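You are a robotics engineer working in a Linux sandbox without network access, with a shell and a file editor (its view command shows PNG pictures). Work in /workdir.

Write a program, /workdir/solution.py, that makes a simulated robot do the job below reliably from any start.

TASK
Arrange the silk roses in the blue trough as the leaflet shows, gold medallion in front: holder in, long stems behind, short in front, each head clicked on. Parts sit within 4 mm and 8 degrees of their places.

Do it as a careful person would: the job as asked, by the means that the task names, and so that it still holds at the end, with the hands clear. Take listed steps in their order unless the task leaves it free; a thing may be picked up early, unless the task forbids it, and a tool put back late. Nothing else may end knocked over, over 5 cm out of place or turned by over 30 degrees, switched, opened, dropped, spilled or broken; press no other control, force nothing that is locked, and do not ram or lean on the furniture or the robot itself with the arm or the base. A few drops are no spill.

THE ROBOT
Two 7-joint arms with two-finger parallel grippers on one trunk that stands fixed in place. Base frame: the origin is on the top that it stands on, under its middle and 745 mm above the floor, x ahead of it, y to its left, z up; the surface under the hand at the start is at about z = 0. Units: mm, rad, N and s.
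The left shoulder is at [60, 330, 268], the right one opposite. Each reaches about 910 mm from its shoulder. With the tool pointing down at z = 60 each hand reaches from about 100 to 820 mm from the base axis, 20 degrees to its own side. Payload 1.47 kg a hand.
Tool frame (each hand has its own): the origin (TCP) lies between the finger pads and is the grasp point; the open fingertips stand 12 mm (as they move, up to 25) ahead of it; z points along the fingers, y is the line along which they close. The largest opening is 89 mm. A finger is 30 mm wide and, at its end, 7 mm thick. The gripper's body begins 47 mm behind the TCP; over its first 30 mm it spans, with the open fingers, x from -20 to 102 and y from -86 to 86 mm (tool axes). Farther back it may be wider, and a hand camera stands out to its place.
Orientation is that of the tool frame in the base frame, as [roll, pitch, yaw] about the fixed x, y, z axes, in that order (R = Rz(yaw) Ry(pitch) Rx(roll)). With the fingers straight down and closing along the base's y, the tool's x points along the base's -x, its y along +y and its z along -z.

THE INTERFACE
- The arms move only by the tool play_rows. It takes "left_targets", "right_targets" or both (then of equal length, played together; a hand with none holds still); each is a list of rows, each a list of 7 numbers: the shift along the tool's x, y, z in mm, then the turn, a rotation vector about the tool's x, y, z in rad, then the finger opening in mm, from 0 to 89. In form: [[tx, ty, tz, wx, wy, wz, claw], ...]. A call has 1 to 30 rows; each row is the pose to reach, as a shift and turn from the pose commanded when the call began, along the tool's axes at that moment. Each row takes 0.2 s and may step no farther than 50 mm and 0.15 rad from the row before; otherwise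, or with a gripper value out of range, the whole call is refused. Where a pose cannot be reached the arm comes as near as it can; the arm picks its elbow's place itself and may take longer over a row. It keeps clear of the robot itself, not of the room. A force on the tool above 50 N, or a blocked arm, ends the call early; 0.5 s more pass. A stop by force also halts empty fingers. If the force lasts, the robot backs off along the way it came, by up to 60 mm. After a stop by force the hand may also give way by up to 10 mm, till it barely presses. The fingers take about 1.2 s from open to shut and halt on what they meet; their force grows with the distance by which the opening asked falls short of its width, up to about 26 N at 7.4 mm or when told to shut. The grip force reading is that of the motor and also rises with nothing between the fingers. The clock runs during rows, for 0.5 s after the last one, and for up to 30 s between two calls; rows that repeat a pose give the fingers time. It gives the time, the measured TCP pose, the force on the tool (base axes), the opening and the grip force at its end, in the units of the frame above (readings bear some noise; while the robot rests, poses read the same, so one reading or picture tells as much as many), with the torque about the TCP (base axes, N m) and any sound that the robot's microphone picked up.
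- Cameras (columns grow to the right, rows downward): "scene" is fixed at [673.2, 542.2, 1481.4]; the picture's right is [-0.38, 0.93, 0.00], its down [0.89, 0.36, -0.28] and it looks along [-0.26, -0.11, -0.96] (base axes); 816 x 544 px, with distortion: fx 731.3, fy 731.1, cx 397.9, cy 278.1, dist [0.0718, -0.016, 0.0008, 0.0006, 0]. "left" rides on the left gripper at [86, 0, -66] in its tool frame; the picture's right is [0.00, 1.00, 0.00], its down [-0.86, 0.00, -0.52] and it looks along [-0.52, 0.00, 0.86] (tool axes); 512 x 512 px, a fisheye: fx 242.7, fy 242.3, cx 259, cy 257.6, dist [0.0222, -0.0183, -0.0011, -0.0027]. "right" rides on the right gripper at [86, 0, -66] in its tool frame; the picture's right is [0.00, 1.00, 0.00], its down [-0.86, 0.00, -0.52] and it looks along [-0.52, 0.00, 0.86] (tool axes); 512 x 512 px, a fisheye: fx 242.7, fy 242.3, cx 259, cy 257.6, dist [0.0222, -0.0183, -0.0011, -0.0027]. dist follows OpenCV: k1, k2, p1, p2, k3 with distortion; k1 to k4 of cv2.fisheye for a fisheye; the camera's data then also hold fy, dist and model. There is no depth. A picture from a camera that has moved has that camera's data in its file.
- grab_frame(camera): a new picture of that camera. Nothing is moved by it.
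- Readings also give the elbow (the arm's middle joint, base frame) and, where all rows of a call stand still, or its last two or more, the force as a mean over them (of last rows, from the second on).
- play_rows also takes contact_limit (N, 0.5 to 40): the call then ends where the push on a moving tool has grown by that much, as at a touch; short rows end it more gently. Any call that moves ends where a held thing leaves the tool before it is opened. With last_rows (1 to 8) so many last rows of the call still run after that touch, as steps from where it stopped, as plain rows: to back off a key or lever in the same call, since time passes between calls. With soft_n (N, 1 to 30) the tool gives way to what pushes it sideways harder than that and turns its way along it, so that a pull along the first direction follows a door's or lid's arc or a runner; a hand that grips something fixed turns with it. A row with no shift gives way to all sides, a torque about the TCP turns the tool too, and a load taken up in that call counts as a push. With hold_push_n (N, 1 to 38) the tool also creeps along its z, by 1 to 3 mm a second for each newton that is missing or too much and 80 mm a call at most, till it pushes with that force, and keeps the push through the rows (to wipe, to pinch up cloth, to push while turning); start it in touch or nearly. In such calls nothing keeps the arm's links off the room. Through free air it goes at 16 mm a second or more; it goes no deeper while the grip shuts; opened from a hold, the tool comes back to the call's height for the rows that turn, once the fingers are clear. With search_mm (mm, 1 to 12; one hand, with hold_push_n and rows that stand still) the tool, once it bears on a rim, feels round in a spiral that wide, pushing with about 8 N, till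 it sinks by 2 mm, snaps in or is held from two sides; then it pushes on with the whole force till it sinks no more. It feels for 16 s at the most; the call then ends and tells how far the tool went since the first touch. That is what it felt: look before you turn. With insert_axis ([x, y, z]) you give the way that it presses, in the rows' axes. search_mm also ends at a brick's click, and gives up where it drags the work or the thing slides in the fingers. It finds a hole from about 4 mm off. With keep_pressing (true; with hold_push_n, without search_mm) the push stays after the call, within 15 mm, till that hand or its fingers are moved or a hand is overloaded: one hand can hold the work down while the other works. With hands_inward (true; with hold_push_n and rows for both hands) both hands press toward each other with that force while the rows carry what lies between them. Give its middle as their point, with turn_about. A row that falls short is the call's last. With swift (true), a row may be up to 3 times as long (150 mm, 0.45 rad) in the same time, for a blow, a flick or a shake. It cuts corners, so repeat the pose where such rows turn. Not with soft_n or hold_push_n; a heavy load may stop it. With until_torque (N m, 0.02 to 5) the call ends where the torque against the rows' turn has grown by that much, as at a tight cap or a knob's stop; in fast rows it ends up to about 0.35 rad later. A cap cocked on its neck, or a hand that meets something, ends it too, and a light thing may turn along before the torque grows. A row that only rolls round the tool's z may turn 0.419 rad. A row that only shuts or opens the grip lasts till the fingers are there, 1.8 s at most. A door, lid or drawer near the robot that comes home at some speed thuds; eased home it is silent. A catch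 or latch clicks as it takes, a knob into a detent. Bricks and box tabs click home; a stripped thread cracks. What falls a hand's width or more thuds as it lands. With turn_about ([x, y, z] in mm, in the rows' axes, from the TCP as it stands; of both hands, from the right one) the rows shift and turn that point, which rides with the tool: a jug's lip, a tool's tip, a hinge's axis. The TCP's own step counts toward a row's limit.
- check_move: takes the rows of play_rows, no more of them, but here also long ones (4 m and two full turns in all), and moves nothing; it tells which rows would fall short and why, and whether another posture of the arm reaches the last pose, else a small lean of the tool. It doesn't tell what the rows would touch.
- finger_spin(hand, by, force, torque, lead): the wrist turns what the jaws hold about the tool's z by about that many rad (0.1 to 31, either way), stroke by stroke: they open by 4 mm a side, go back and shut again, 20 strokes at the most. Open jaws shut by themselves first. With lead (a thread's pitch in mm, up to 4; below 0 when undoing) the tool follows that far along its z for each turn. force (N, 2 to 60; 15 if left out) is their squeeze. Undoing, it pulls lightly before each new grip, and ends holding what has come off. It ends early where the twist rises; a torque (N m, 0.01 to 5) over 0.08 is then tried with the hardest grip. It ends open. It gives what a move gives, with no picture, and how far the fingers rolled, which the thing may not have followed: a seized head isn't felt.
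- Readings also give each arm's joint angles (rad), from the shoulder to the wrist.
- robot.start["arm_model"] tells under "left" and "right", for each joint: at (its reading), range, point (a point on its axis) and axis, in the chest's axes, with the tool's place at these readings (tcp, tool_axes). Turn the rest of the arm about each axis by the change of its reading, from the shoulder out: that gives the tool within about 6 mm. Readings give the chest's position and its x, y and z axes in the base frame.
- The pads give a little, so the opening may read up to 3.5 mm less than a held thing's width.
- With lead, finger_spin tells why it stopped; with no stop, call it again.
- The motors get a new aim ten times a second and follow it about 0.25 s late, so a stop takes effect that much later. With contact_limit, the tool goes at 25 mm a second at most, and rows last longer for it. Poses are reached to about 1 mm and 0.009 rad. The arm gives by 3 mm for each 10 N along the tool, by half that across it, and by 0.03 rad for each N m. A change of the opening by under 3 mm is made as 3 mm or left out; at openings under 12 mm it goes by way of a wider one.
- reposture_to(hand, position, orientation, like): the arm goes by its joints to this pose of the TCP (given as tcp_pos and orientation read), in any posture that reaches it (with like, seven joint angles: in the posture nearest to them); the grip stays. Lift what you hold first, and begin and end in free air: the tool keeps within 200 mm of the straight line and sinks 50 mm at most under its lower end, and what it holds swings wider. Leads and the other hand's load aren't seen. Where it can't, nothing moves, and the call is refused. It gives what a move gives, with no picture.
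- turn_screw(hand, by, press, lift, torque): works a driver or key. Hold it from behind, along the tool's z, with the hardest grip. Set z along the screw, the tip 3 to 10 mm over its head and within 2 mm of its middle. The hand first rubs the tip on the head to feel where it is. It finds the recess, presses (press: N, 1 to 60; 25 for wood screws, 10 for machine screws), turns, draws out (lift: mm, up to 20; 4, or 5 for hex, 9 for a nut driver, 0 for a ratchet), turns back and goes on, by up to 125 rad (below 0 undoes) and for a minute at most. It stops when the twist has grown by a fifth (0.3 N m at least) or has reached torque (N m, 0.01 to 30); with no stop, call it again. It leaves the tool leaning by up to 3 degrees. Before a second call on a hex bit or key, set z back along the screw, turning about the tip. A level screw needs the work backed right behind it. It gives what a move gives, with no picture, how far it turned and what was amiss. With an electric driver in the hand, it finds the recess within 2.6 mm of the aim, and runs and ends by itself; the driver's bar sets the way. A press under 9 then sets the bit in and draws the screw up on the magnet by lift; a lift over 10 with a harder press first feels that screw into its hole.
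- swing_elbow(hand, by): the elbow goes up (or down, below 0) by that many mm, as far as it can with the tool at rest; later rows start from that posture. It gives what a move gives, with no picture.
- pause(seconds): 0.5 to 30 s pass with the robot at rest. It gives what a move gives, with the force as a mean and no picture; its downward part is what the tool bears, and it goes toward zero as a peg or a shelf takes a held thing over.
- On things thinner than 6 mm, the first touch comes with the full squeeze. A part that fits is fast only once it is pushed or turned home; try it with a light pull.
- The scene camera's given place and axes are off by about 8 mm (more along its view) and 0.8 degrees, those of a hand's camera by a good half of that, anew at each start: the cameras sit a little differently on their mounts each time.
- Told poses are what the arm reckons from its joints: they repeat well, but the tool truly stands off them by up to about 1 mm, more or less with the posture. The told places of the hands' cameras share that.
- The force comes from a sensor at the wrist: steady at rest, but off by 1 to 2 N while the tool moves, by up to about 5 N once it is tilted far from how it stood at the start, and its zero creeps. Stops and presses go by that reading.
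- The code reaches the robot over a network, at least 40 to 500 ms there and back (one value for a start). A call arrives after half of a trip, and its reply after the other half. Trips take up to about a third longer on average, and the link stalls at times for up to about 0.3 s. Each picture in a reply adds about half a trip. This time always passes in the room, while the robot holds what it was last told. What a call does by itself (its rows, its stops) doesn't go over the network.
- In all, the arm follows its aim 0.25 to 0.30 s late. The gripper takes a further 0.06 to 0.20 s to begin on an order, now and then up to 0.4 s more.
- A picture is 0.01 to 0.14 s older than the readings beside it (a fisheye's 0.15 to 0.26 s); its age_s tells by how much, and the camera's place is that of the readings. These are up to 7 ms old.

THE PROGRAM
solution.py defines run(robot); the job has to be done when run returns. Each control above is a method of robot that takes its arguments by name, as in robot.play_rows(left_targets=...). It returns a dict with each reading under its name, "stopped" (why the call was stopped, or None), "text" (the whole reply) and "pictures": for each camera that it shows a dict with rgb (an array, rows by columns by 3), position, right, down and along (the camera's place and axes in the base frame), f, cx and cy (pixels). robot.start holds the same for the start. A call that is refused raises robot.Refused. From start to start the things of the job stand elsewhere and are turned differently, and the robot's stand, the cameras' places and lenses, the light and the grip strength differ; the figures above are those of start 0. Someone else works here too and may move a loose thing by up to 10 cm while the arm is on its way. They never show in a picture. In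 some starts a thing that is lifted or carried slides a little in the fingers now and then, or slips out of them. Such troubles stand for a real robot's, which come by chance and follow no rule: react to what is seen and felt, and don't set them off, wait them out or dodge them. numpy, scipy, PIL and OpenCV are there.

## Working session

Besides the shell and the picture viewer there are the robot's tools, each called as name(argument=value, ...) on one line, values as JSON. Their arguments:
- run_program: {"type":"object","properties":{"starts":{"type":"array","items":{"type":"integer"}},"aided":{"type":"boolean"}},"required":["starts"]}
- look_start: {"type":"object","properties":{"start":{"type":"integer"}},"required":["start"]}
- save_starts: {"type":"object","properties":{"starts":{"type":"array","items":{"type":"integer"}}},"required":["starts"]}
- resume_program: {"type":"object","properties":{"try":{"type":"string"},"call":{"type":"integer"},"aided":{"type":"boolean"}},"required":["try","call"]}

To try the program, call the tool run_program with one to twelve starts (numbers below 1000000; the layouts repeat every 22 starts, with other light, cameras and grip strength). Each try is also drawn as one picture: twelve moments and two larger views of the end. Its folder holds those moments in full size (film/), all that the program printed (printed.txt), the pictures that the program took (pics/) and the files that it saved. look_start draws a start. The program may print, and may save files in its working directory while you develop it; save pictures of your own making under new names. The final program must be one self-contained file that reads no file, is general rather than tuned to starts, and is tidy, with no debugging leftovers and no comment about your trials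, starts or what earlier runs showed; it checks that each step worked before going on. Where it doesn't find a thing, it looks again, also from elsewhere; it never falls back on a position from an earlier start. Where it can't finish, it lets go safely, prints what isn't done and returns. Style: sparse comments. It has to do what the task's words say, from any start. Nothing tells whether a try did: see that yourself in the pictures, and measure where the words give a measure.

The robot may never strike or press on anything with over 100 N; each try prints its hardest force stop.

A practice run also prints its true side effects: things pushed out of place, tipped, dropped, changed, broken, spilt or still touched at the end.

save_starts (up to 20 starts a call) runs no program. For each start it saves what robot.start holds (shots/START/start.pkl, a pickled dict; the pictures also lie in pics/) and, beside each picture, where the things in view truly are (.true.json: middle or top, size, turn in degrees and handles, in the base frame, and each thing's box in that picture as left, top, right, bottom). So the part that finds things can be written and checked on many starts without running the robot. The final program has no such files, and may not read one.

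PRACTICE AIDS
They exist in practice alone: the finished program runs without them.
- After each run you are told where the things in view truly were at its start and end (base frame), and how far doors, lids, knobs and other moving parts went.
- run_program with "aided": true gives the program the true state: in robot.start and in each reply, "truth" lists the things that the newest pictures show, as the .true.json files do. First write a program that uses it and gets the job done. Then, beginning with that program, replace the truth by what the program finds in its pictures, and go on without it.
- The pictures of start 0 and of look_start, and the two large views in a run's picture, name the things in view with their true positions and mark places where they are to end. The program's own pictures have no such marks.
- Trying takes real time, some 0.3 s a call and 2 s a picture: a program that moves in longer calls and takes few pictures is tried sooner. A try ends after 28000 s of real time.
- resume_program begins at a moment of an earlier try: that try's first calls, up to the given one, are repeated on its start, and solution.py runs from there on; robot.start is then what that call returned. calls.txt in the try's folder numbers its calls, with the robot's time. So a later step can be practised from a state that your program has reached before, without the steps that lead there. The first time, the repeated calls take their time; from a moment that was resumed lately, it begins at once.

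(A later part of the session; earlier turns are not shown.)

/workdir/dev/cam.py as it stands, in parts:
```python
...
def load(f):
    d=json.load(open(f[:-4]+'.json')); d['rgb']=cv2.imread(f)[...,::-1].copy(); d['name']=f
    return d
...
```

View /workdir/v/a.png

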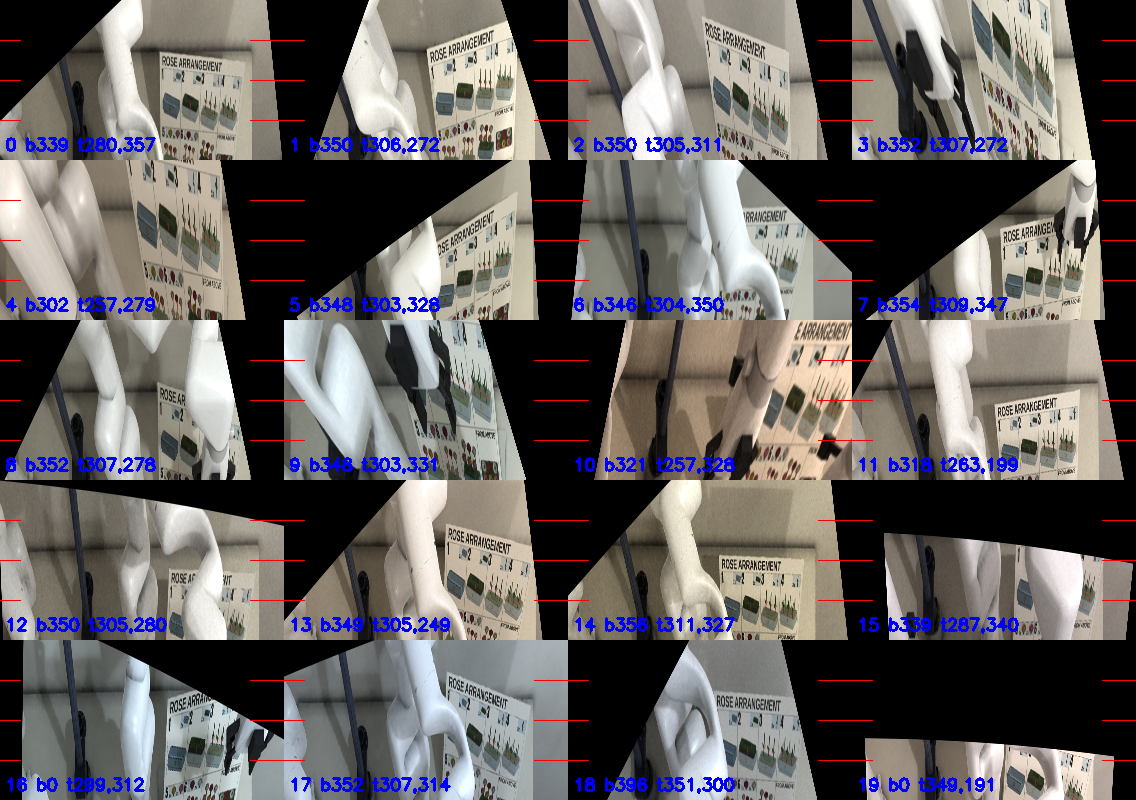

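```bash
cd /workdir; cat > dev/kin.py <<'EOF'
import math, numpy as np
from scipy.spatial.transform import Rotation as Rot
def wrap(a, period=2 * math.pi): return (a + period / 2) % period - period / 2
def down(yaw):
    c, s = math.cos(yaw), math.sin(yaw)
    return np.array([[c, s, 0], [s, -c, 0], [0, 0, -1.0]])
class Chain:
    def __init__(s, start, side):
        m = start['arm_model'][side]; o = np.array(start['chest position'])
        s.q0 = np.array(m['at']); s.lim = np.array(m['range'])
        s.pts = np.array(m['point']) + o; s.axes = np.array(m['axis']); s.axes /= np.linalg.norm(s.axes, axis=1)[:, None]
        s.tcp = np.array(m['tcp']) + o; s.R0 = np.array(m['tool_axes']).T
    def fk(s, q):
        R, t = np.eye(3), np.zeros(3); P = []; A = []
        for p, a, M in zip(s.pts, s.axes, Rot.from_rotvec(s.axes * (q - s.q0)[:, None]).as_matrix()):
            P.append(R @ p + t); A.append(R @ a)
            t = t + R @ (p - M @ p); R = R @ M
        return R @ s.tcp + t, R @ s.R0, np.array(P), np.array(A)
    def step(s, q, p1, R1):
        p, R, P, A = s.fk(q)
        J = np.vstack([np.cross(A, p - P).T, A.T * 300])
        e = np.r_[p1 - p, 300 * Rot.from_matrix(R1 @ R.T).as_rotvec()]
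        d = J.T @ np.linalg.solve(J @ J.T + 25 * np.eye(6), e)
        return q + d / max(1, np.abs(d).max() / .4), P, np.linalg.norm(e)
    def margin(s, q, P):
        e = P[2:4]
        return min(e[:, 0].min() + 90, np.hypot(e[:, 0], e[:, 1]).min() - 130, e[:, 2].min() - 340,
                   200 * min((q - s.lim[:, 0]).min(), (s.lim[:, 1] - q).min(), q[3] - .65))
    def trace(s, q, path):
        worst = 1e9
        for (p0, a0), (p1, a1) in zip(path, path[1:]):
            n = 1 + int(max(np.linalg.norm(p1 - p0) / 40, abs(a1 - a0) / .25))
            for k in range(1, n + 1):
                q = s.step(q, p0 + (p1 - p0) * k / n, down(a0 + (a1 - a0) * k / n))[0]
                worst = min(worst, s.margin(q, s.fk(q)[2]))
        return worst, q
    def postures(s, p, yaw):
        b = math.atan2(p[1] - s.pts[0, 1], p[0] - s.pts[0, 0])
        for flip in (0, 1):
            for v in np.arange(-1.5, 1.6, .25):
                q = np.array([v - b, -.3, -v, 2., math.pi * flip, 1.2 - 2.4 * flip, yaw - b + math.pi * flip])
                for _ in range(15):
                    q, P, e = s.step(q, p, down(yaw))
                    if e < .5:
                        q[[4, 6]] = wrap(q[[4, 6]]); yield q; break
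EOF
cat > dev/lay.py <<'EOF'
import json,glob,numpy as np
def things(i):
    T=[]
    for f in glob.glob(f'shots/{i}/pics/*.true.json'):
        for t in json.load(open(f))['things']:
            t.pop('box',0)
            if t not in T: T.append(t)
    return T
EOF
cat > dev/t6.py <<'EOF'
import sys,json,pickle,time; sys.path.insert(0,'dev')
from kin import *
from lay import *
np.set_printoptions(precision=2,suppress=True,linewidth=170)
s=pickle.load(open('shots/10/start.pkl','rb')); C=Chain(s,'left')
Z=np.array([0,0,1.])
def dirv(a): return np.array([math.cos(a), math.sin(a), 0])
def best(path):
    r={0:-999,1:-999}
    for q in C.postures(*path[0]):
        f=int(q[5]<0); r[f]=max(r[f],C.trace(q,path)[0])
    return f"{r[0]:.0f}/{r[1]:.0f}"
for i in [0,2,3,4,10,11,13,15,18,19]:
    T=things(i); tr=[t for t in T if 'trough' in t['name']][0]; c=np.array(tr['centre'][:2]+[0.]); y=math.radians(tr['yaw'])
    y2=math.pi/2+wrap(y-math.pi/2,math.pi); out=[]; t0=time.time()
    for kind,back,ln in (('long',1,128),('short',0,93)):
        S=sorted([t for t in T if kind in t['name']],key=lambda t:-t['centre'][1])
        for k,st in zip((1,0,-1),S):
            if k==0: continue
            p=np.array(st['centre'][:2]+[0.]); B=c+66*k*dirv(y2)+(28 if back else -28)*dirv(y+math.pi/2)
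            b=y2-.6; a=b+math.pi/2
            out.append(best([(p+(ln+70)*Z,a),(p+(ln+2)*Z,a),(p+(ln+150)*Z,a),(B+(ln+150)*Z,b),(B+(ln+36)*Z,b)]))
    H=sorted([t for t in T if 'silk' in t['name']],key=lambda t:np.hypot(t['centre'][0]-60,t['centre'][1]-330))
    for h in (H[0],H[-1]):
        for k in (1,-1):
            p=np.array(h['centre'][:2]+[0.]); B=c+66*k*dirv(y2)+28*dirv(y2+math.pi/2); a=math.pi/2
            out.append(best([(p+160*Z,a),(p+55*Z,a),(p+250*Z,a),(B+250*Z,y2),(B+160*Z,y2)]))
    print(i,c[:2],out,round(time.time()-t0))
EOF
python3 dev/t6.py
```

```text
0 [280. 357.] ['-198/-16', '-99/8', '-218/18', '-144/44', '-32/-33', '-34/-33', '-30/6', '-36/-12'] 1
2 [305. 311.] ['-81/-17', '-180/13', '-22/35', '-34/34', '-11/-32', '-55/-33', '-15/28', '-55/6'] 1
3 [307. 272.] ['-77/-11', '-155/28', '-21/39', '-10/10', '-25/-28', '-72/-28', '-20/16', '-44/1'] 1
4 [257. 279.] ['-106/-17', '-129/17', '-81/31', '-182/36', '-48/1', '-102/-14', '-55/-8', '-92/-16'] 1
10 [257. 328.] ['-218/-17', '-143/2', '-132/3', '-144/39', '-35/-24', '-79/-24', '-35/-5', '-77/-9'] 1
11 [263. 199.] ['-99/-9', '-64/28', '-88/49', '-60/-1', '-114/-10', '-79/-10', '-110/-16', '-52/-23'] 1
13 [305. 249.] ['-68/-5', '-156/36', '-17/43', '-7/1', '-45/-27', '-75/-27', '-37/19', '-34/6'] 1
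15 [287. 340.] ['-21/-15', '-49/3', '-66/15', '-23/38', '4/-25', '-64/-33', '3/24', '-65/19'] 1
18 [351. 300.] ['-43/-7', '-190/39', '1/57', '5/-7', '4/-23', '-35/-23', '3/15', '-10/15'] 1
19 [349. 191.] ['-221/17', '-179/-28', '16/25', '-6/-999', '-27/-25', '-27/-25', '-2/42', '29/39'] 1
```

```bash
cd /workdir; (cat dev/kin.py; cat <<'EOF'
np.set_printoptions(precision=2,suppress=True,linewidth=170)
def run(robot):
    C=Chain(robot.start,'left'); S={'rep':robot.start}
    def st(side='left'):
        r=S['rep']; R=Rot.from_euler('xyz',r[side+'_orientation']).as_matrix()
        return np.array(r[side+'_tcp_pos']),R,np.array(r[side+'_joint angles'])
    def show(tag,p=None):
        r=S['rep']; pp,R,q=st()
        x=[l[:160] for l in r['text'].split('\n') if not l.startswith(('right_','left_','chest','time','left joints','right joints'))]
        print(tag,r['time_s'],'err',None if p is None else (pp-p).round(1),'R',(R[:2,2]*1000).round(),q,C.fk(q)[2][2].round(),np.array(r['left_ft_force']),x)
    def go(p,yaw,side='left'):
        p=np.array(p,float); p0,R,q=st(side); w=Rot.from_matrix(R.T@down(yaw)).as_rotvec(); d=R.T@(p-p0)
        n=max(1,math.ceil(np.linalg.norm(d)/35),math.ceil(np.linalg.norm(w)/.14))
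        S['rep']=robot.play_rows(**{side+'_targets':[[float(x) for x in np.r_[d*k/n,w*k/n,40]] for k in range(1,n+1)]})
        if side=='left': show('go %s %.1f'%(p,yaw),p)
    go([480,-380,380],1.57,'right')
    p=np.array([400,400,280.]); a=2.0
    qs=[q for q in C.postures(p,a) if q[5]<0]; q=min(qs,key=lambda q:abs(abs(q[4])-2.8)); print(q)
    S['rep']=robot.reposture_to(hand='left',position=list(p),orientation=[float(x) for x in Rot.from_matrix(down(a)).as_euler('xyz')],like=[float(x) for x in q]); show('re',p)
    robot.grab_frame(camera='scene')
    for p,a in (([370,560,270],1.57),([370,200,270],1.57),([370,0,270],2.5),([370,-50,200],2.5),([230,280,280],1.0),([230,280,130],1.0),([200,330,130],1.57),([200,330,300],1.57),([260,450,260],1.57),([400,690,260],1.57),([400,690,100],1.57),([400,690,260],1.57),([230,330,260],1.57)):
        go(p,a)
        if p==[230,280,130]: robot.grab_frame(camera='scene')
    p=np.array([400,400,280.]); a=1.57
    q=min([q for q in C.postures(p,a) if q[5]>0],key=lambda q:abs(q[4])); print(q)
    S['rep']=robot.reposture_to(hand='left',position=list(p),orientation=[float(x) for x in Rot.from_matrix(down(a)).as_euler('xyz')],like=[float(x) for x in q]); show('re',p)
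EOF
) > solution.py
```

```text
(no output)
```

run_program(starts=[4], aided=true)

```text
start 4: the program ran to its end; ended at 47 s after 18 calls; force stops 0; side effects: none; picture: runs/015_start4/film.png
truly, at the start (base frame, mm): blue flower trough middle [257.0, 279.0, 47.0], turned 91.0 degrees; green stem holder middle [402.0, 281.0, 43.0], turned 91.0 degrees; long rose stem middle [236.0, -51.0, 73.0], turned -179.0 degrees; long rose stem middle [235.0, 24.0, 73.0], turned -179.0 degrees; long rose stem middle [234.0, 99.0, 73.0], turned -179.0 degrees; short rose stem middle [366.0, -50.0, 56.0], turned -179.0 degrees; short rose stem middle [365.0, 25.0, 56.0], turned -179.0 degrees; short rose stem middle [364.0, 100.0, 56.0], turned -179.0 degrees; white silk rose middle [360.0, 537.0, 42.0], turned 91.0 degrees; red silk rose middle [240.0, 454.0, 42.0], turned 91.0 degrees; white silk rose middle [239.0, 618.0, 42.0], turned 91.0 degrees; pink silk rose middle [360.0, 455.0, 42.0], turned 91.0 degrees; yellow silk rose middle [359.0, 619.0, 42.0], turned 91.0 degrees; pink silk rose middle [240.0, 536.0, 42.0], turned 91.0 degrees; brown work board middle [302.0, 280.0, 16.0], turned 91.0 degrees
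truly, at the end (base frame, mm): blue flower trough middle [257.0, 279.0, 47.0], turned 91.0 degrees; green stem holder middle [402.0, 281.0, 43.0], turned 91.0 degrees; long rose stem middle [236.0, -51.0, 73.0], turned -179.0 degrees; long rose stem middle [235.0, 24.0, 73.0], turned -179.0 degrees; long rose stem middle [234.0, 99.0, 73.0], turned -179.0 degrees; short rose stem middle [366.0, -50.0, 56.0], turned -179.0 degrees; short rose stem middle [365.0, 25.0, 56.0], turned -179.0 degrees; short rose stem middle [364.0, 100.0, 56.0], turned -179.0 degrees; white silk rose middle [360.0, 537.0, 42.0], turned 91.0 degrees; red silk rose middle [240.0, 454.0, 42.0], turned 91.0 degrees; white silk rose middle [239.0, 618.0, 42.0], turned 91.0 degrees; pink silk rose middle [360.0, 455.0, 42.0], turned 91.0 degrees; yellow silk rose middle [359.0, 619.0, 42.0], turned 91.0 degrees; pink silk rose middle [240.0, 536.0, 42.0], turned 91.0 degrees; brown work board middle [302.0, 280.0, 16.0], turned 91.0 degrees
[ 1.02  0.34 -1.52  1.82 -2.79 -1.31 -1.72]
re 9.2 err [ 0.1  0.1 -0.5] R [-2.  1.] [ 1.01  0.32 -1.49  1.82 -2.81 -1.31 -1.7 ] [109. 252. 546.] [ 0.4  0.1 -0.1] []
go [370. 560. 270.] 1.6 11.0 err [-0.5 -0.1 -0.1] R [ 1. -2.] [ 0.24  0.38 -1.16  1.68 -2.78 -1.32 -2.56] [167. 304. 540.] [ 0.4 -0.2 -0.2] []
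go [370. 200. 270.] 1.6 13.9 err [-0.4 -0.3  0. ] R [-1.  2.] [ 1.69  0.54 -1.74  1.92 -2.6  -1.36 -1.78] [ 42. 181. 520.] [-0.1  0.4 -0.3] []
go [370.   0. 270.] 2.5 16.1 err [0.1 0.5 0.4] R [-1. -1.] [ 1.52  0.82 -1.39  1.38 -2.34 -1.57 -0.42] [ 70. 117. 469.] [ 0.4  0.2 -0.4] []
go [370. -50. 200.] 2.5 17.3 err [-0.3 -0.5 -0.5] R [-1. -1.] [ 1.49  0.96 -1.28  1.31 -2.24 -1.5  -0.35] [ 80.  92. 437.] [ 0.2  0.4 -0.4] []
go [230. 280. 280.] 1.0 20.1 err [0.6 0.5 0. ] R [ 7. -5.] [ 2.5   0.67 -2.64  2.4  -2.82 -1.35 -2.45] [-85. 222. 499.] [0.  0.4 0.1] []
go [230. 280. 130.] 1.0 21.8 err [-1.1  1.1 -0.1] R [-3.  6.] [ 2.39  0.53 -2.39  2.72 -2.69 -0.88 -2.51] [-48. 229. 521.] [ 0.   0.2 -0.2] []
go [200. 330. 130.] 1.6 23.5 err [0.  0.1 0.3] R [-1. -0.] [ 2.19  0.66 -2.54  2.83 -2.69 -0.93 -2.3 ] [-45. 184. 499.] [ 0.  -0.1 -0.3] []
go [200. 330. 300.] 1.6 24.6 err [   0.6    0.1 -110.5] R [2. 0.] [ 2.21  0.76 -2.63  2.72 -2.76 -1.15 -2.28] [-61. 168. 480.] [-0.6  0.3 -0.2] ["left hand out of reach, approached as far as the arm can: row 2 (row 2: the arm would meet the robot's body; short by 8.0 mm and 0.0 rad)"]
go [260. 450. 260.] 1.6 26.2 err [1.1 0.1 0.4] R [ 1. -2.] [ 1.77  0.39 -2.53  2.26 -2.9  -1.22 -2.45] [ 38. 220. 539.] [ 0.1  0.4 -0.4] []
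go [400. 690. 260.] 1.6 28.7 err [ 0.6 -1.1 -0.7] R [-6. -2.] [-0.38  0.82 -1.    1.05 -2.48 -1.57 -2.77] [259. 409. 468.] [-0.1  0.2 -0.3] []
go [400. 690. 100.] 1.6 30.4 err [1.  0.1 0.4] R [2. 5.] [-0.33  0.89 -0.88  1.41 -2.43 -1.17 -2.88] [276. 404. 452.] [ 0.1  0.5 -0.3] []
go [400. 690. 260.] 1.6 32.0 err [-0.1  0.3  0.5] R [-1.  5.] [-0.39  0.8  -0.96  1.05 -2.52 -1.55 -2.76] [254. 411. 472.] [ 0.3  0.  -0.8] []
go [230. 330. 260.] 1.6 35.1 err [ 1.  -1.   0.6] R [ 6. -3.] [ 1.75  0.93 -2.48  2.5  -2.62 -1.46 -2.59] [ 19. 100. 444.] [-0.1  0.1 -0.3] []
[-0.2  -0.45  0.    2.32 -0.    1.27  1.37]
re 46.6 err [ 0.4  0.3 -0.5] R [2. 0.] [-0.21 -0.45  0.    2.32  0.    1.26  1.37] [-64. 304. 532.] [ 0.2  0.  -0.2] []
```

View /workdir/runs/015_start4/film.png

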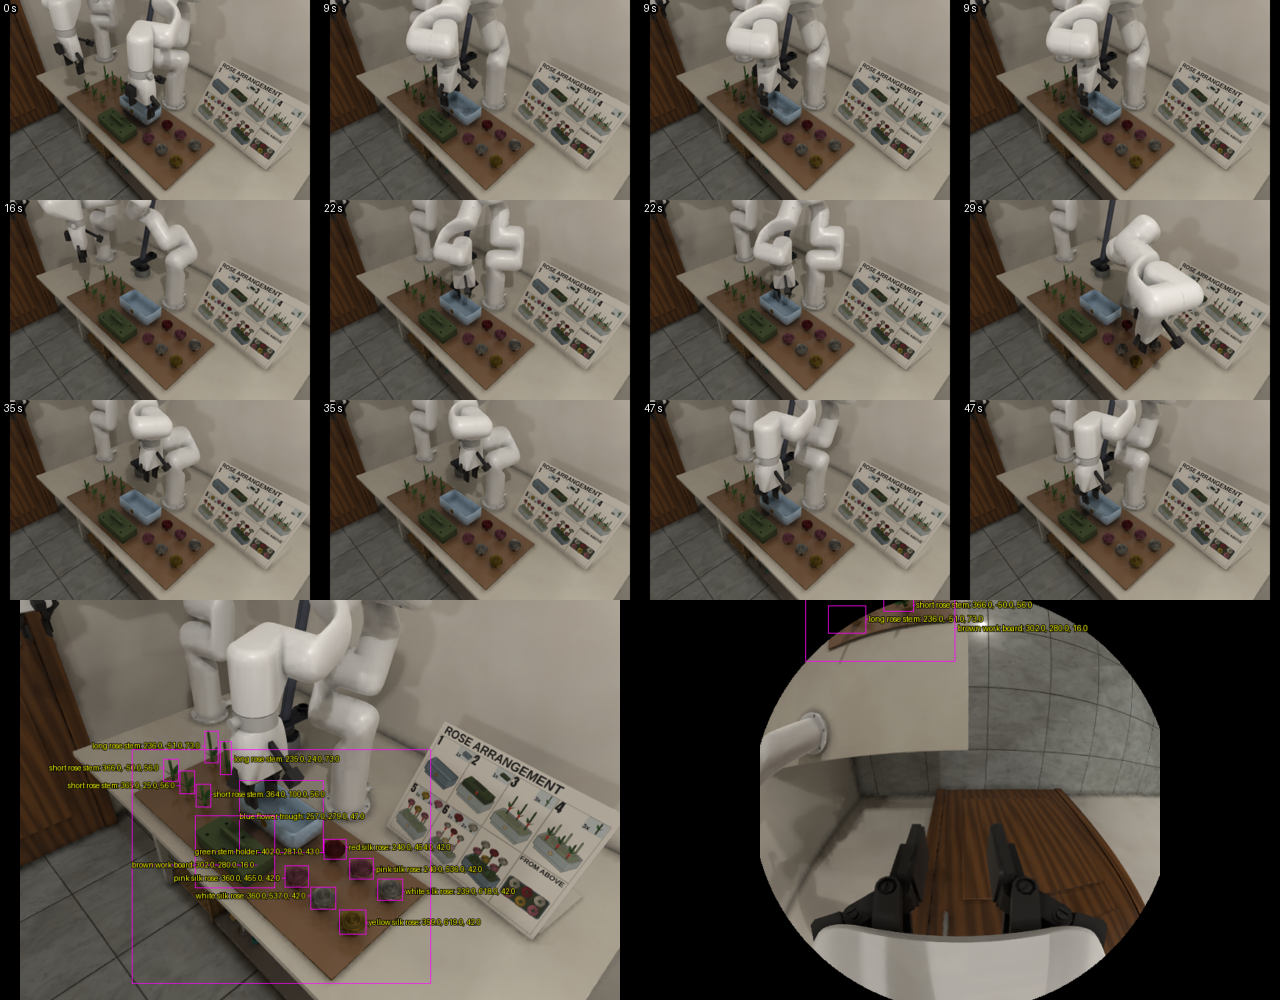

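```bash
cd /workdir; cat > dev/t6.py <<'EOF'
import sys,json,pickle,time; sys.path.insert(0,'dev')
from kin import *
np.set_printoptions(precision=2,suppress=True,linewidth=170)
s=pickle.load(open('shots/10/start.pkl','rb')); C=Chain(s,'left')
def canon(p,yaw,q5):
    b = math.atan2(p[1]-330,p[0]-60); f=abs(q5)>2
    q=np.array([-b,-.3,0,2.3,q5,-1.2 if f else 1.2,yaw-b-math.pi*f])
    for _ in range(40):
        pp,R,P,A=C.fk(q); J=np.vstack([np.cross(A,pp-P).T,A.T*300]); J[:,4]=0
        e=np.r_[p-pp,300*Rot.from_matrix(down(yaw)@R.T).as_rotvec()]
        d=J.T@np.linalg.solve(J@J.T+25*np.eye(6),e); q=q+d/max(1,abs(d).max()/.3)
    return q
for B in ([230,330,280],[280,260,280],[335,400,280],[335,200,280]):
  for q5 in (2.95,-2.95):
    B=np.array(B,float); q=canon(B,1.2,q5); print(B,q,C.fk(q)[2][2].round())
    for p,a in (([240,150,280],2.6),([370,-20,250],2.6),([250,520,250],1.57),([400,660,250],1.57),([400,450,250],1.57)):
        p=np.array(p,float); w,r=C.trace(q,[(B,1.2),(p,a)]); print('     ',p,round(w),r,C.fk(r)[2][2].round())
EOF
python3 dev/t6.py
```

```text
[230. 330. 280.] [ 0.59 -0.59 -0.34  2.39  2.95 -1.32 -1.58] [-76. 422. 511.]
      [240. 150. 280.] -40 [ 0.3  -0.27  0.39  2.15  3.26 -1.24  0.09] [-15. 353. 550.]
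      [370. -20. 250.] -20 [ 0.77  0.52  0.13  1.29  3.07 -1.34  0.36] [164. 229. 522.]
      [250. 520. 250.] 5 [ 0.51 -0.44 -0.97  2.2   2.74 -1.22 -1.85] [-50. 391. 532.]
      [400. 660. 250.] -149 [-0.19  0.75 -1.1   1.3   3.8  -1.48 -2.81] [256. 367. 482.]
      [400. 450. 250.] -53 [ 0.5   0.2  -0.97  1.83  3.32 -1.18 -2.11] [112. 302. 555.]
[230. 330. 280.] [-0.59 -0.59  0.34  2.39 -2.95 -1.32 -2.3 ] [-76. 238. 511.]
      [240. 150. 280.] -14 [-1.01 -1.    0.94  2.25 -2.4  -1.62 -0.88] [-70. 121. 427.]
      [370. -20. 250.] -15 [-1.61 -0.95  1.68  1.38 -2.2  -1.62 -0.37] [ 69.  92. 439.]
      [250. 520. 250.] -17 [-0.84 -0.18  0.04  2.17 -3.14 -1.15 -2.37] [ 25. 291. 556.]
      [400. 660. 250.] -30 [-0.84  0.54  0.11  1.24 -3.2  -1.36 -2.3 ] [161. 442. 519.]
      [400. 450. 250.] -32 [-0.77  0.14  0.48  1.83 -3.21 -1.19 -1.84] [ 90. 359. 558.]
[280. 260. 280.] [ 1.01 -0.39 -0.5   2.22  2.95 -1.27 -1.35] [  1. 423. 539.]
      [240. 150. 280.] -17 [ 0.8  -0.24 -0.01  2.14  3.14 -1.24  0.25] [ 11. 380. 552.]
      [370. -20. 250.] -57 [ 1.08  0.54 -0.38  1.29  3.34 -1.35  0.16] [131. 198. 519.]
      [250. 520. 250.] 21 [ 0.74 -0.64 -1.04  2.23  2.58 -1.32 -1.61] [-69. 448. 503.]
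      [400. 660. 250.] 20 [ 1.82 -0.73 -2.11  1.29  2.52 -1.46 -1.9 ] [109. 519. 486.]
      [400. 450. 250.] -89 [ 0.75  0.34 -1.36  1.84  3.5  -1.18 -2.31] [131. 263. 544.]
[280. 260. 280.] [-0.39 -0.39  0.5   2.22 -2.95 -1.27 -1.92] [-42. 288. 539.]
      [240. 150. 280.] 12 [-0.74 -0.69  0.96  2.2  -2.59 -1.42 -0.55] [-78. 203. 493.]
      [370. -20. 250.] -121 [ 0.33  0.66  0.92  1.31 -3.66 -1.42  0.69] [230. 271. 499.]
      [250. 520. 250.] -22 [-0.68 -0.18 -0.09  2.17 -3.17 -1.15 -2.34] [ 19. 296. 556.]
      [400. 660. 250.] -22 [-0.79  0.54  0.03  1.24 -3.16 -1.36 -2.33] [167. 437. 519.]
      [400. 450. 250.] -27 [-0.63  0.13  0.32  1.83 -3.19 -1.19 -1.86] [ 91. 353. 558.]
[335. 400. 280.] [ 0.78 -0.24 -0.86  2.05  2.95 -1.26 -1.95] [ 10. 379. 552.]
      [240. 150. 280.] -25 [ 0.64 -0.25  0.12  2.15  3.18 -1.24  0.2 ] [  2. 373. 552.]
      [370. -20. 250.] -54 [ 1.07  0.53 -0.36  1.29  3.33 -1.35  0.17] [132. 199. 520.]
      [250. 520. 250.] 33 [ 0.51 -0.44 -0.98  2.2   2.76 -1.22 -1.85] [-48. 391. 533.]
      [400. 660. 250.] -149 [-0.21  0.75 -1.09  1.29  3.8  -1.48 -2.82] [256. 372. 482.]
      [400. 450. 250.] -71 [ 0.62  0.27 -1.16  1.83  3.41 -1.2  -2.2 ] [124. 284. 550.]
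[335. 400. 280.] [-1.28 -0.24  0.86  2.05 -2.95 -1.26 -2.44] [ 40. 263. 552.]
      [240. 150. 280.] -59 [-1.18 -1.22  0.89  2.3  -2.31 -1.79 -1.09] [-44.  76. 370.]
      [370. -20. 250.] -30 [-1.6  -1.05  1.54  1.39 -2.08 -1.7  -0.43] [ 66.  75. 413.]
      [250. 520. 250.] 9 [-1.47 -0.23  0.57  2.18 -3.01 -1.16 -2.53] [ 53. 265. 553.]
      [400. 660. 250.] -105 [-1.2   0.64  0.77  1.26 -3.58 -1.41 -2.03] [124. 493. 503.]
      [400. 450. 250.] -69 [-1.27  0.26  1.12  1.83 -3.4  -1.19 -1.63] [ 83. 402. 551.]
[335. 200. 280.] [ 1.72 -0.2  -1.12  1.98  2.95 -1.26 -1.27] [ 69. 388. 555.]
      [240. 150. 280.] 10 [ 1.39 -0.28 -0.48  2.15  3.   -1.25  0.43] [ 46. 410. 549.]
      [370. -20. 250.] -170 [ 1.49  0.81 -1.25  1.35  3.9  -1.51 -0.25] [ 77. 118. 469.]
      [250. 520. 250.] 18 [ 0.98 -0.95 -1.03  2.28  2.37 -1.51 -1.3 ] [-72. 528. 438.]
      [400. 660. 250.] 17 [ 1.73 -0.88 -1.8   1.32  2.29 -1.57 -1.75] [ 95. 554. 454.]
      [400. 450. 250.] 34 [ 1.67 -0.46 -1.65  1.86  2.66 -1.28 -1.41] [ 73. 459. 530.]
[335. 200. 280.] [-0.84 -0.2   1.12  1.98 -2.95 -1.26 -1.73] [ 20. 286. 555.]
      [240. 150. 280.] 11 [-0.89 -0.85  0.95  2.22 -2.48 -1.51 -0.73] [-79. 159. 461.]
      [370. -20. 250.] -8 [-1.62 -0.89  1.77  1.36 -2.28 -1.57 -0.32] [ 72. 103. 453.]
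      [250. 520. 250.] -9 [-1.05 -0.19  0.23  2.17 -3.1  -1.15 -2.42] [ 33. 283. 556.]
      [400. 660. 250.] -77 [-1.08  0.59  0.54  1.25 -3.44 -1.38 -2.13] [136. 474. 512.]
      [400. 450. 250.] -46 [-1.07  0.18  0.83  1.83 -3.28 -1.19 -1.76] [ 85. 375. 556.]
```

```bash
cd /workdir; python3 - <<'EOF'
s=open('solution.py').read()
s=s[:s.index("    go([480,-380,380]")]+'''    def canon(p,yaw,q5):
        b = math.atan2(p[1]-330,p[0]-60); f=abs(q5)>2
        q=np.array([-b,-.3 if np.hypot(p[0]-60,p[1]-330)<300 else .3,0,2.3,q5,-1.2 if f else 1.2,yaw-b-math.pi*f])
        for _ in range(40):
            pp,R,P,A=C.fk(q); J=np.vstack([np.cross(A,pp-P).T,A.T*300]); J[:,4]=0
            e=np.r_[p-pp,300*Rot.from_matrix(down(yaw)@R.T).as_rotvec()]
            d=J.T@np.linalg.solve(J@J.T+25*np.eye(6),e); q=q+d/max(1,abs(d).max()/.3)
        return q
    def re(p,a,q5=2.95):
        p=np.array(p,float); q=canon(p,a,q5)
        try: S['rep']=robot.reposture_to(hand='left',position=list(p),orientation=[float(x) for x in Rot.from_matrix(down(a)).as_euler('xyz')],like=[float(x) for x in q]); show('RE %s'%p,p)
        except robot.Refused as e: print('refused',p,q,e)
    go([480,-380,380],1.57,'right')
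    B=[230,330,280]
    re(B,1.2)
    for p,a in (([240,150,280],2.6),([370,-20,250],2.6),([400,660,250],1.57),([400,450,250],1.57)):
        go(p,a); go([p[0],p[1],170],a); go(p,a); go(B,1.2); re(B,1.2)
    go([200,330,280],1.2); go([200,330,130],1.2); go([200,330,280],1.57); go([180,330,200],1.57)
    re([370,-20,250],2.6); re(B,1.2); re([400,660,250],1.57); re(B,1.2)
    r=robot.check_move(left_targets=[[0,0,100,0,0,0,40],[0,-900,100,0,0,0,40]]); print(r.keys(),r['text'])
'''
open('solution.py','w').write(s)
EOF
```

```text
(no output)
```

run_program(starts=[4], aided=true)

```text
start 4: the program ran to its end; ended at 63 s after 31 calls; force stops 0; side effects: none; picture: runs/016_start4/film.png
truly, at the start (base frame, mm): blue flower trough middle [257.0, 279.0, 47.0], turned 91.0 degrees; green stem holder middle [402.0, 281.0, 43.0], turned 91.0 degrees; long rose stem middle [236.0, -51.0, 73.0], turned -179.0 degrees; long rose stem middle [235.0, 24.0, 73.0], turned -179.0 degrees; long rose stem middle [234.0, 99.0, 73.0], turned -179.0 degrees; short rose stem middle [366.0, -50.0, 56.0], turned -179.0 degrees; short rose stem middle [365.0, 25.0, 56.0], turned -179.0 degrees; short rose stem middle [364.0, 100.0, 56.0], turned -179.0 degrees; white silk rose middle [360.0, 537.0, 42.0], turned 91.0 degrees; red silk rose middle [240.0, 454.0, 42.0], turned 91.0 degrees; white silk rose middle [239.0, 618.0, 42.0], turned 91.0 degrees; pink silk rose middle [360.0, 455.0, 42.0], turned 91.0 degrees; yellow silk rose middle [359.0, 619.0, 42.0], turned 91.0 degrees; pink silk rose middle [240.0, 536.0, 42.0], turned 91.0 degrees; brown work board middle [302.0, 280.0, 16.0], turned 91.0 degrees
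truly, at the end (base frame, mm): blue flower trough middle [257.0, 279.0, 47.0], turned 91.0 degrees; green stem holder middle [402.0, 281.0, 43.0], turned 91.0 degrees; long rose stem middle [236.0, -51.0, 73.0], turned -179.0 degrees; long rose stem middle [235.0, 24.0, 73.0], turned -179.0 degrees; long rose stem middle [234.0, 99.0, 73.0], turned -179.0 degrees; short rose stem middle [366.0, -50.0, 56.0], turned -179.0 degrees; short rose stem middle [365.0, 25.0, 56.0], turned -179.0 degrees; short rose stem middle [364.0, 100.0, 56.0], turned -179.0 degrees; white silk rose middle [360.0, 537.0, 42.0], turned 91.0 degrees; red silk rose middle [240.0, 454.0, 42.0], turned 91.0 degrees; white silk rose middle [239.0, 618.0, 42.0], turned 91.0 degrees; pink silk rose middle [360.0, 455.0, 42.0], turned 91.0 degrees; yellow silk rose middle [359.0, 619.0, 42.0], turned 91.0 degrees; pink silk rose middle [240.0, 536.0, 42.0], turned 91.0 degrees; brown work board middle [302.0, 280.0, 16.0], turned 91.0 degrees
36  2.4   2.93 -1.32 -1.55] [-73. 430. 509.] [ 0.1 -0.1 -0.4] []
go [400. 450. 250.] 1.6 40.3 err [-0.3  0.8 -0.4] R [-1. -3.] [ 1.75 -0.31 -1.86  1.84  2.82 -1.23 -1.59] [ 76. 419. 547.] [ 0.2  0.1 -0.7] []
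go [400. 450. 170.] 1.6 41.5 err [-0.2  0.9  0.4] R [4. 3.] [ 1.84 -0.39 -1.95  2.    2.71 -1.03 -1.47] [ 90. 438. 539.] [ 0.   0.1 -0.1] []
go [400. 450. 250.] 1.6 42.8 err [-0.2 -0.3  0.2] R [ 2. -0.] [ 1.75 -0.31 -1.85  1.84  2.82 -1.23 -1.58] [ 76. 419. 547.] [ 0.3  0.4 -0.4] []
go [230. 330. 280.] 1.2 44.7 err [ 0.7 -0.3  0.2] R [-1.  0.] [ 0.94 -0.69 -0.5   2.41  2.82 -1.37 -1.33] [-49. 481. 494.] [ 0.3  0.2 -0.1] []
RE [230. 330. 280.] 46.2 err [-0.4 -0.1  0.1] R [-2. -1.] [ 0.64 -0.6  -0.36  2.4   2.94 -1.32 -1.55] [-74. 428. 509.] [ 0.1  0.1 -0.2] []
go [200. 330. 280.] 1.2 47.1 err [ 0.2  0.3 -0.3] R [-1.  0.] [ 0.62 -0.71 -0.3   2.47  2.94 -1.36 -1.51] [-96. 441. 490.] [ 0.2  0.2 -0.4] []
go [200. 330. 130.] 1.2 49.4 err [ 1.   0.  -0.1] R [-1.  0.] [ 1.2  -0.8  -0.73  2.86  2.55 -1.02 -0.96] [-17. 526. 471.] [0.  0.1 0. ] []
go [200. 330. 280.] 1.6 50.7 err [ -0.2   0.  -83.6] R [ 5. -1.] [ 1.14 -0.88 -0.58  2.72  2.68 -1.24 -0.88] [-34. 535. 455.] [ 0.   0.1 -0.3] ["left hand out of reach, approached as far as the arm can: row 3 (row 3: the arm would meet the robot's body; short by 24.0 mm and 0.052 rad)"]
go [180. 330. 200.] 1.6 51.5 err [19.9 -0.1 -3.7] R [ 4. -1.] [ 1.14 -0.88 -0.58  2.72  2.68 -1.24 -0.88] [-33. 535. 456.] [ 0.1  0.  -0.2] ["left hand out of reach, approached as far as the arm can: row 1 (row 1: the arm would meet the robot's body; short by 10.0 mm and 0.105 rad)"]
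RE [370. -20. 250.] 53.9 err [-0.3 -0.9  0. ] R [-2. -3.] [ 0.6   0.55  0.41  1.27  2.93 -1.36  0.46] [186. 243. 518.] [ 0.2  0.3 -0.1] []
RE [230. 330. 280.] 57.0 err [-0.1 -0.3 -0.3] R [-3. -3.] [ 0.62 -0.6  -0.35  2.4   2.94 -1.32 -1.57] [-74. 426. 510.] [ 0.1  0.2 -0.5] []
RE [400. 660. 250.] 59.8 err [-0.1  0.5 -0.1] R [4. 0.] [-0.99  0.57  0.39  1.23  2.93 -1.38 -2.19] [147. 463. 514.] [0.2 0.1 0. ] []
RE [230. 330. 280.] 62.4 err [-0.5 -0.4 -0.3] R [ 6. -0.] [ 0.61 -0.6  -0.34  2.4   2.94 -1.32 -1.56] [-76. 426. 509.] [ 0.4  0.1 -0.5] []
dict_keys(['stopped', 'text', 'left hand would fall short', 'truth', 'pictures']) left hand would fall short: row 2 (row 2: the arm would meet the robot's body; short by 854.0 mm and 0.0 rad; no clear posture reaches the last pose from here; it does with the tool turned by [0.192, 0.489, 0.0] rad about the base axes)
```

```bash
cd /workdir; head -17 runs/016_start4/printed.txt | cut -c1-260
```

```text
RE [230. 330. 280.] 9.0 err [-0.2 -0.1  0.4] R [ 0. -1.] [ 0.62 -0.6  -0.35  2.4   2.94 -1.32 -1.56] [-75. 426. 510.] [ 0.   0.  -0.2] []
go [240. 150. 280.] 2.6 11.8 err [ 0.  -0.6 -0.7] R [ 2. -1.] [ 1.17 -0.26 -0.31  2.15  3.06 -1.24  0.36] [ 31. 398. 552.] [ 0.1  0.3 -0.4] []
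go [240. 150. 170.] 2.6 13.2 err [-0.4  0.7  0. ] R [-4.  2.] [ 1.26 -0.15 -0.43  2.37  3.06 -0.92  0.34] [ 47. 371. 558.] [ 0.1  0.3 -0.3] []
go [240. 150. 280.] 2.6 14.6 err [0.6 0.2 0.3] R [ 1. -5.] [ 1.24 -0.26 -0.36  2.15  3.05 -1.24  0.38] [ 35. 402. 551.] [-0.1  0.2 -0.4] []
go [230. 330. 280.] 1.2 17.5 err [-0.1  0.5  0.4] R [-0.  4.] [ 1.47 -0.96 -0.65  2.46  2.62 -1.54 -0.86] [ 36. 569. 436.] [0.6 0.2 0.1] []
RE [230. 330. 280.] 19.3 err [ 0.3 -0.1  0.8] R [-1.  0.] [ 0.62 -0.6  -0.35  2.39  2.94 -1.32 -1.56] [-74. 426. 510.] [-0.3  0.2 -0.1] []
go [370. -20. 250.] 2.6 22.5 err [-20.9  48.1   3.1] R [4. 1.] [ 3.06 -0.87 -1.54  1.64  2.27 -1.55  0.82] [283. 348. 457.] [ 0.2  0.1 -0.2] ['left hand out of reach, approached as far as the arm can: row 10 (row 10: joint 1 at its end (1 is at the shoulder); 
go [370. -20. 170.] 2.6 23.4 err [-18.8  47.7  81.8] R [-2. -5.] [ 3.06 -0.84 -1.58  1.63  2.3  -1.52  0.8 ] [279. 347. 462.] [0.  0.3 0. ] ['left hand out of reach, approached as far as the arm can: row 1 (row 1: joint 1 at its end (1 is at the shoulder); sho
go [370. -20. 250.] 2.6 24.2 err [-18.2  47.    2.5] R [  5. -11.] [ 3.06 -0.84 -1.58  1.63  2.3  -1.51  0.81] [278. 348. 464.] [ 0.   0.3 -0.4] ['left hand out of reach, approached as far as the arm can: row 1 (row 1: joint 1 at its end (1 is at the shoulder)
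go [230. 330. 280.] 1.2 26.8 err [-0.8  0.1  0.3] R [-0.  0.] [ 1.66 -1.09 -0.66  2.48  2.57 -1.64 -0.67] [ 82. 589. 403.] [ 0.   0.3 -0.3] []
RE [230. 330. 280.] 28.8 err [0. 0. 0.] R [3. 3.] [ 0.62 -0.6  -0.35  2.4   2.94 -1.32 -1.56] [-75. 426. 509.] [-0.2  0.1 -0.1] []
go [400. 660. 250.] 1.6 31.6 err [-0.9  0.3 -0.7] R [-4. -5.] [ 1.82 -0.75 -2.07  1.26  2.5  -1.49 -1.89] [109. 524. 482.] [0.  0.1 0. ] []
go [400. 660. 170.] 1.6 32.9 err [-0.7  0.1 -1. ] R [-0. -0.] [ 1.78 -0.79 -2.11  1.46  2.45 -1.28 -1.83] [104. 533. 474.] [0.3 0.3 0.1] []
go [400. 660. 250.] 1.6 34.1 err [0.2 0.3 0.3] R [2. 0.] [ 1.81 -0.75 -2.06  1.26  2.49 -1.49 -1.89] [108. 525. 482.] [ 0.   0.6 -0.5] []
go [230. 330. 280.] 1.2 37.0 err [-1.8  0.9 -1.2] R [-0.  0.] [ 0.73 -0.63 -0.4   2.41  2.9  -1.33 -1.49] [-69. 446. 504.] [ 0.2  0.  -0.5] []
RE [230. 330. 280.] 38.0 err [ 0.  -0.4  0.1] R [-1. -1.] [ 0.64 -0.6  -0.36  2.4   2.93 -1.32 -1.55] [-73. 430. 509.] [ 0.1 -0.1 -0.4] []
go [400. 450. 250.] 1.6 40.3 err [-0.3  0.8 -0.4] R [-1. -3.] [ 1.75 -0.31 -1.86  1.84  2.82 -1.23 -1.59] [ 76. 419. 547.] [ 0.2  0.1 -0.7] []
```

```bash
cd /workdir; python3 - <<'EOF'
s=open('solution.py').read()
s=s[:s.index("    B=[230,330,280]")]+'''    import re as RE
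    for q5,sg in ((-2.95,-1),(2.95,1)):
      for a in (1.57,.9):
        for y in (330,400,260):
          re([250,y,290],sg*a%(2*math.pi),q5); out=[]
          for z in (290,250,200,160,120):
            p0,R,q=st(); rows=[[float(x) for x in R.T@(np.array(p)-p0)]+[0,0,0,70] for p in ([250,y,z],[150,y,z])]
            t=robot.check_move(left_targets=rows)['text']; m=RE.search(r'short by ([0-9.]+)',t)
            out.append(150+round(float(m[1])) if m else 150)
          print('MIN',q5,a,y,out)
'''
s=s.replace("show('RE %s'%p,p)","pass").replace("q=canon(p,a,q5)","q=canon(p,a,q5); q[6]=wrap(q[6])")
open('solution.py','w').write(s)
EOF
cat > dev/t7.py <<'EOF'
import sys,json,pickle,time; sys.path.insert(0,'dev')
from kin import *
np.set_printoptions(precision=2,suppress=True,linewidth=170)
s=pickle.load(open('shots/10/start.pkl','rb')); C=Chain(s,'left')
def canon(p,yaw,q5):
    b = math.atan2(p[1]-330,p[0]-60); f=abs(q5)>2
    q=np.array([-b,-.3 if np.hypot(p[0]-60,p[1]-330)<300 else .3,0,2.3,q5,-1.2 if f else 1.2,yaw-b-math.pi*f])
    for _ in range(40):
        pp,R,P,A=C.fk(q); J=np.vstack([np.cross(A,pp-P).T,A.T*300]); J[:,4]=0
        e=np.r_[p-pp,300*Rot.from_matrix(down(yaw)@R.T).as_rotvec()]
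        d=J.T@np.linalg.solve(J@J.T+25*np.eye(6),e); q=q+d/max(1,abs(d).max()/.3)
    return q
for q5 in (-2.95,-3.02):
  for B in ([230,330,280],[280,260,280],[335,400,280],[335,200,280]):
    B=np.array(B,float); q=canon(B,5,q5); print(B,q,C.fk(q)[2][2].round())
    for p,a in (([240,150,280],3.6),([370,-20,280],3.6),([250,520,280],4.7),([400,660,280],4.7),([400,450,280],4.7)):
        p=np.array(p,float); r=canon(p,a,q5); F=[C.fk(q+(r-q)*t) for t in np.linspace(0,1,21)]
        T=np.array([f[0] for f in F]); u=(p-B)/np.linalg.norm(p-B); D=(T-B)-np.outer((T-B)@u,u)
        print('     ',p,r,'dz',D[:,2].min().round(),D[:,2].max().round(),'lat',np.hypot(D[:,0],D[:,1]).max().round(),'tilt',round(max(math.acos(min(1,-f[1][2,2])) for f in F),2),'elb',min(f[2][2,0] for f in F).round())
EOF
python3 dev/t7.py
```

```text
[230. 330. 280.] [-0.6  -0.59  0.34  2.39 -2.95 -1.32  1.5 ] [-76. 238. 511.]
      [240. 150. 280.] [-0.02 -0.32  0.62  2.15 -2.95 -1.26  0.98] dz -0.0 2.0 lat 22.0 tilt 0.02 elb -76.0
      [370. -20. 280.] [ 1.05  0.55 -0.37  1.17 -2.95 -1.45  1.17] dz -0.0 52.0 lat 83.0 tilt 0.19 elb -76.0
      [250. 520. 280.] [-1.68 -0.28  0.72  2.1  -2.95 -1.26  0.52] dz 0.0 2.0 lat 22.0 tilt 0.03 elb -76.0
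      [400. 660. 280.] [-0.58  0.58 -0.35  1.12 -2.95 -1.47  0.66] dz 0.0 54.0 lat 48.0 tilt 0.19 elb -76.0
      [400. 450. 280.] [ 0.57  0.21 -1.07  1.75 -2.95 -1.29  1.02] dz -4.0 21.0 lat 11.0 tilt 0.26 elb -76.0
[280. 260. 280.] [-0.39 -0.39  0.5   2.22 -2.95 -1.27  1.88] [-42. 288. 539.]
      [240. 150. 280.] [-0.02 -0.32  0.62  2.15 -2.95 -1.26  0.98] dz -0.0 0.0 lat 7.0 tilt 0.0 elb -42.0
      [370. -20. 280.] [ 1.05  0.55 -0.37  1.17 -2.95 -1.45  1.17] dz -0.0 39.0 lat 50.0 tilt 0.19 elb -42.0
      [250. 520. 280.] [-1.68 -0.28  0.72  2.1  -2.95 -1.26  0.52] dz -0.0 0.0 lat 37.0 tilt 0.01 elb -42.0
      [400. 660. 280.] [-0.58  0.58 -0.35  1.12 -2.95 -1.47  0.66] dz -0.0 42.0 lat 73.0 tilt 0.2 elb -42.0
      [400. 450. 280.] [ 0.57  0.21 -1.07  1.75 -2.95 -1.29  1.02] dz -7.0 15.0 lat 23.0 tilt 0.21 elb -42.0
[335. 400. 280.] [-1.28 -0.24  0.86  2.05 -2.95 -1.26  1.36] [ 40. 263. 552.]
      [240. 150. 280.] [-0.02 -0.32  0.62  2.15 -2.95 -1.26  0.98] dz -0.0 -0.0 lat 36.0 tilt 0.0 elb -31.0
      [370. -20. 280.] [ 1.05  0.55 -0.37  1.17 -2.95 -1.45  1.17] dz -0.0 41.0 lat 82.0 tilt 0.23 elb 36.0
      [250. 520. 280.] [-1.68 -0.28  0.72  2.1  -2.95 -1.26  0.52] dz -0.0 0.0 lat 10.0 tilt 0.0 elb 40.0
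      [400. 660. 280.] [-0.58  0.58 -0.35  1.12 -2.95 -1.47  0.66] dz -0.0 44.0 lat 19.0 tilt 0.23 elb 40.0
      [400. 450. 280.] [ 0.57  0.21 -1.07  1.75 -2.95 -1.29  1.02] dz -8.0 16.0 lat 2.0 tilt 0.19 elb 33.0
[335. 200. 280.] [ 2.3   0.2  -2.03  1.98 -2.95 -1.26  2.07] [ 21. 286. 555.]
      [240. 150. 280.] [-0.02 -0.32  0.62  2.15 -2.95 -1.26  0.98] dz -37.0 7.0 lat 7.0 tilt 0.26 elb -31.0
      [370. -20. 280.] [ 1.05  0.55 -0.37  1.17 -2.95 -1.45  1.17] dz -0.0 32.0 lat 12.0 tilt 0.18 elb 20.0
      [250. 520. 280.] [-1.68 -0.28  0.72  2.1  -2.95 -1.26  0.52] dz -36.0 7.0 lat 53.0 tilt 0.24 elb 21.0
      [400. 660. 280.] [-0.58  0.58 -0.35  1.12 -2.95 -1.47  0.66] dz -0.0 35.0 lat 93.0 tilt 0.19 elb 21.0
      [400. 450. 280.] [ 0.57  0.21 -1.07  1.75 -2.95 -1.29  1.02] dz -0.0 1.0 lat 27.0 tilt 0.02 elb 21.0
[230. 330. 280.] [-0.39 -0.56  0.22  2.39 -3.02 -1.3   1.63] [-84. 271. 516.]
      [240. 150. 280.] [ 0.23 -0.27  0.44  2.14 -3.02 -1.25  1.07] dz 0.0 2.0 lat 22.0 tilt 0.02 elb -84.0
      [370. -20. 280.] [ 0.98  0.54 -0.24  1.17 -3.02 -1.45  1.22] dz 0.0 45.0 lat 78.0 tilt 0.12 elb -84.0
      [250. 520. 280.] [-1.43 -0.23  0.53  2.1  -3.02 -1.25  0.61] dz -0.0 3.0 lat 22.0 tilt 0.03 elb -84.0
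      [400. 660. 280.] [-0.65  0.57 -0.23  1.12 -3.02 -1.46  0.71] dz 0.0 48.0 lat 54.0 tilt 0.12 elb -84.0
      [400. 450. 280.] [ 0.37  0.16 -0.81  1.75 -3.02 -1.28  1.09] dz -0.0 17.0 lat 13.0 tilt 0.18 elb -84.0
[280. 260. 280.] [-0.16 -0.35  0.34  2.22 -3.02 -1.25  1.98] [-39. 314. 543.]
      [240. 150. 280.] [ 0.23 -0.27  0.44  2.14 -3.02 -1.25  1.07] dz 0.0 0.0 lat 7.0 tilt 0.0 elb -39.0
      [370. -20. 280.] [ 0.98  0.54 -0.24  1.17 -3.02 -1.45  1.22] dz 0.0 31.0 lat 46.0 tilt 0.12 elb -39.0
      [250. 520. 280.] [-1.43 -0.23  0.53  2.1  -3.02 -1.25  0.61] dz -0.0 0.0 lat 37.0 tilt 0.01 elb -39.0
      [400. 660. 280.] [-0.65  0.57 -0.23  1.12 -3.02 -1.46  0.71] dz 0.0 33.0 lat 78.0 tilt 0.13 elb -39.0
      [400. 450. 280.] [ 0.37  0.16 -0.81  1.75 -3.02 -1.28  1.09] dz -2.0 9.0 lat 24.0 tilt 0.14 elb -39.0
[335. 400. 280.] [-1.02 -0.19  0.66  2.05 -3.02 -1.25  1.45] [ 31. 283. 556.]
      [240. 150. 280.] [ 0.23 -0.27  0.44  2.14 -3.02 -1.25  1.07] dz -0.0 0.0 lat 36.0 tilt 0.0 elb -17.0
      [370. -20. 280.] [ 0.98  0.54 -0.24  1.17 -3.02 -1.45  1.22] dz 0.0 28.0 lat 81.0 tilt 0.16 elb 31.0
      [250. 520. 280.] [-1.43 -0.23  0.53  2.1  -3.02 -1.25  0.61] dz -0.0 0.0 lat 10.0 tilt 0.0 elb 31.0
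      [400. 660. 280.] [-0.65  0.57 -0.23  1.12 -3.02 -1.46  0.71] dz 0.0 30.0 lat 24.0 tilt 0.16 elb 31.0
      [400. 450. 280.] [ 0.37  0.16 -0.81  1.75 -3.02 -1.28  1.09] dz -3.0 8.0 lat 1.0 tilt 0.12 elb 31.0
[335. 200. 280.] [-0.63 -0.14  0.97  1.97 -3.02 -1.25  2.15] [ 27. 306. 558.]
      [240. 150. 280.] [ 0.23 -0.27  0.44  2.14 -3.02 -1.25  1.07] dz -1.0 0.0 lat 5.0 tilt 0.02 elb -17.0
      [370. -20. 280.] [ 0.98  0.54 -0.24  1.17 -3.02 -1.45  1.22] dz 0.0 35.0 lat 33.0 tilt 0.19 elb 27.0
      [250. 520. 280.] [-1.43 -0.23  0.53  2.1  -3.02 -1.25  0.61] dz -1.0 0.0 lat 53.0 tilt 0.01 elb 27.0
      [400. 660. 280.] [-0.65  0.57 -0.23  1.12 -3.02 -1.46  0.71] dz 0.0 37.0 lat 81.0 tilt 0.2 elb 27.0
      [400. 450. 280.] [ 0.37  0.16 -0.81  1.75 -3.02 -1.28  1.09] dz -3.0 11.0 lat 26.0 tilt 0.12 elb 27.0
```

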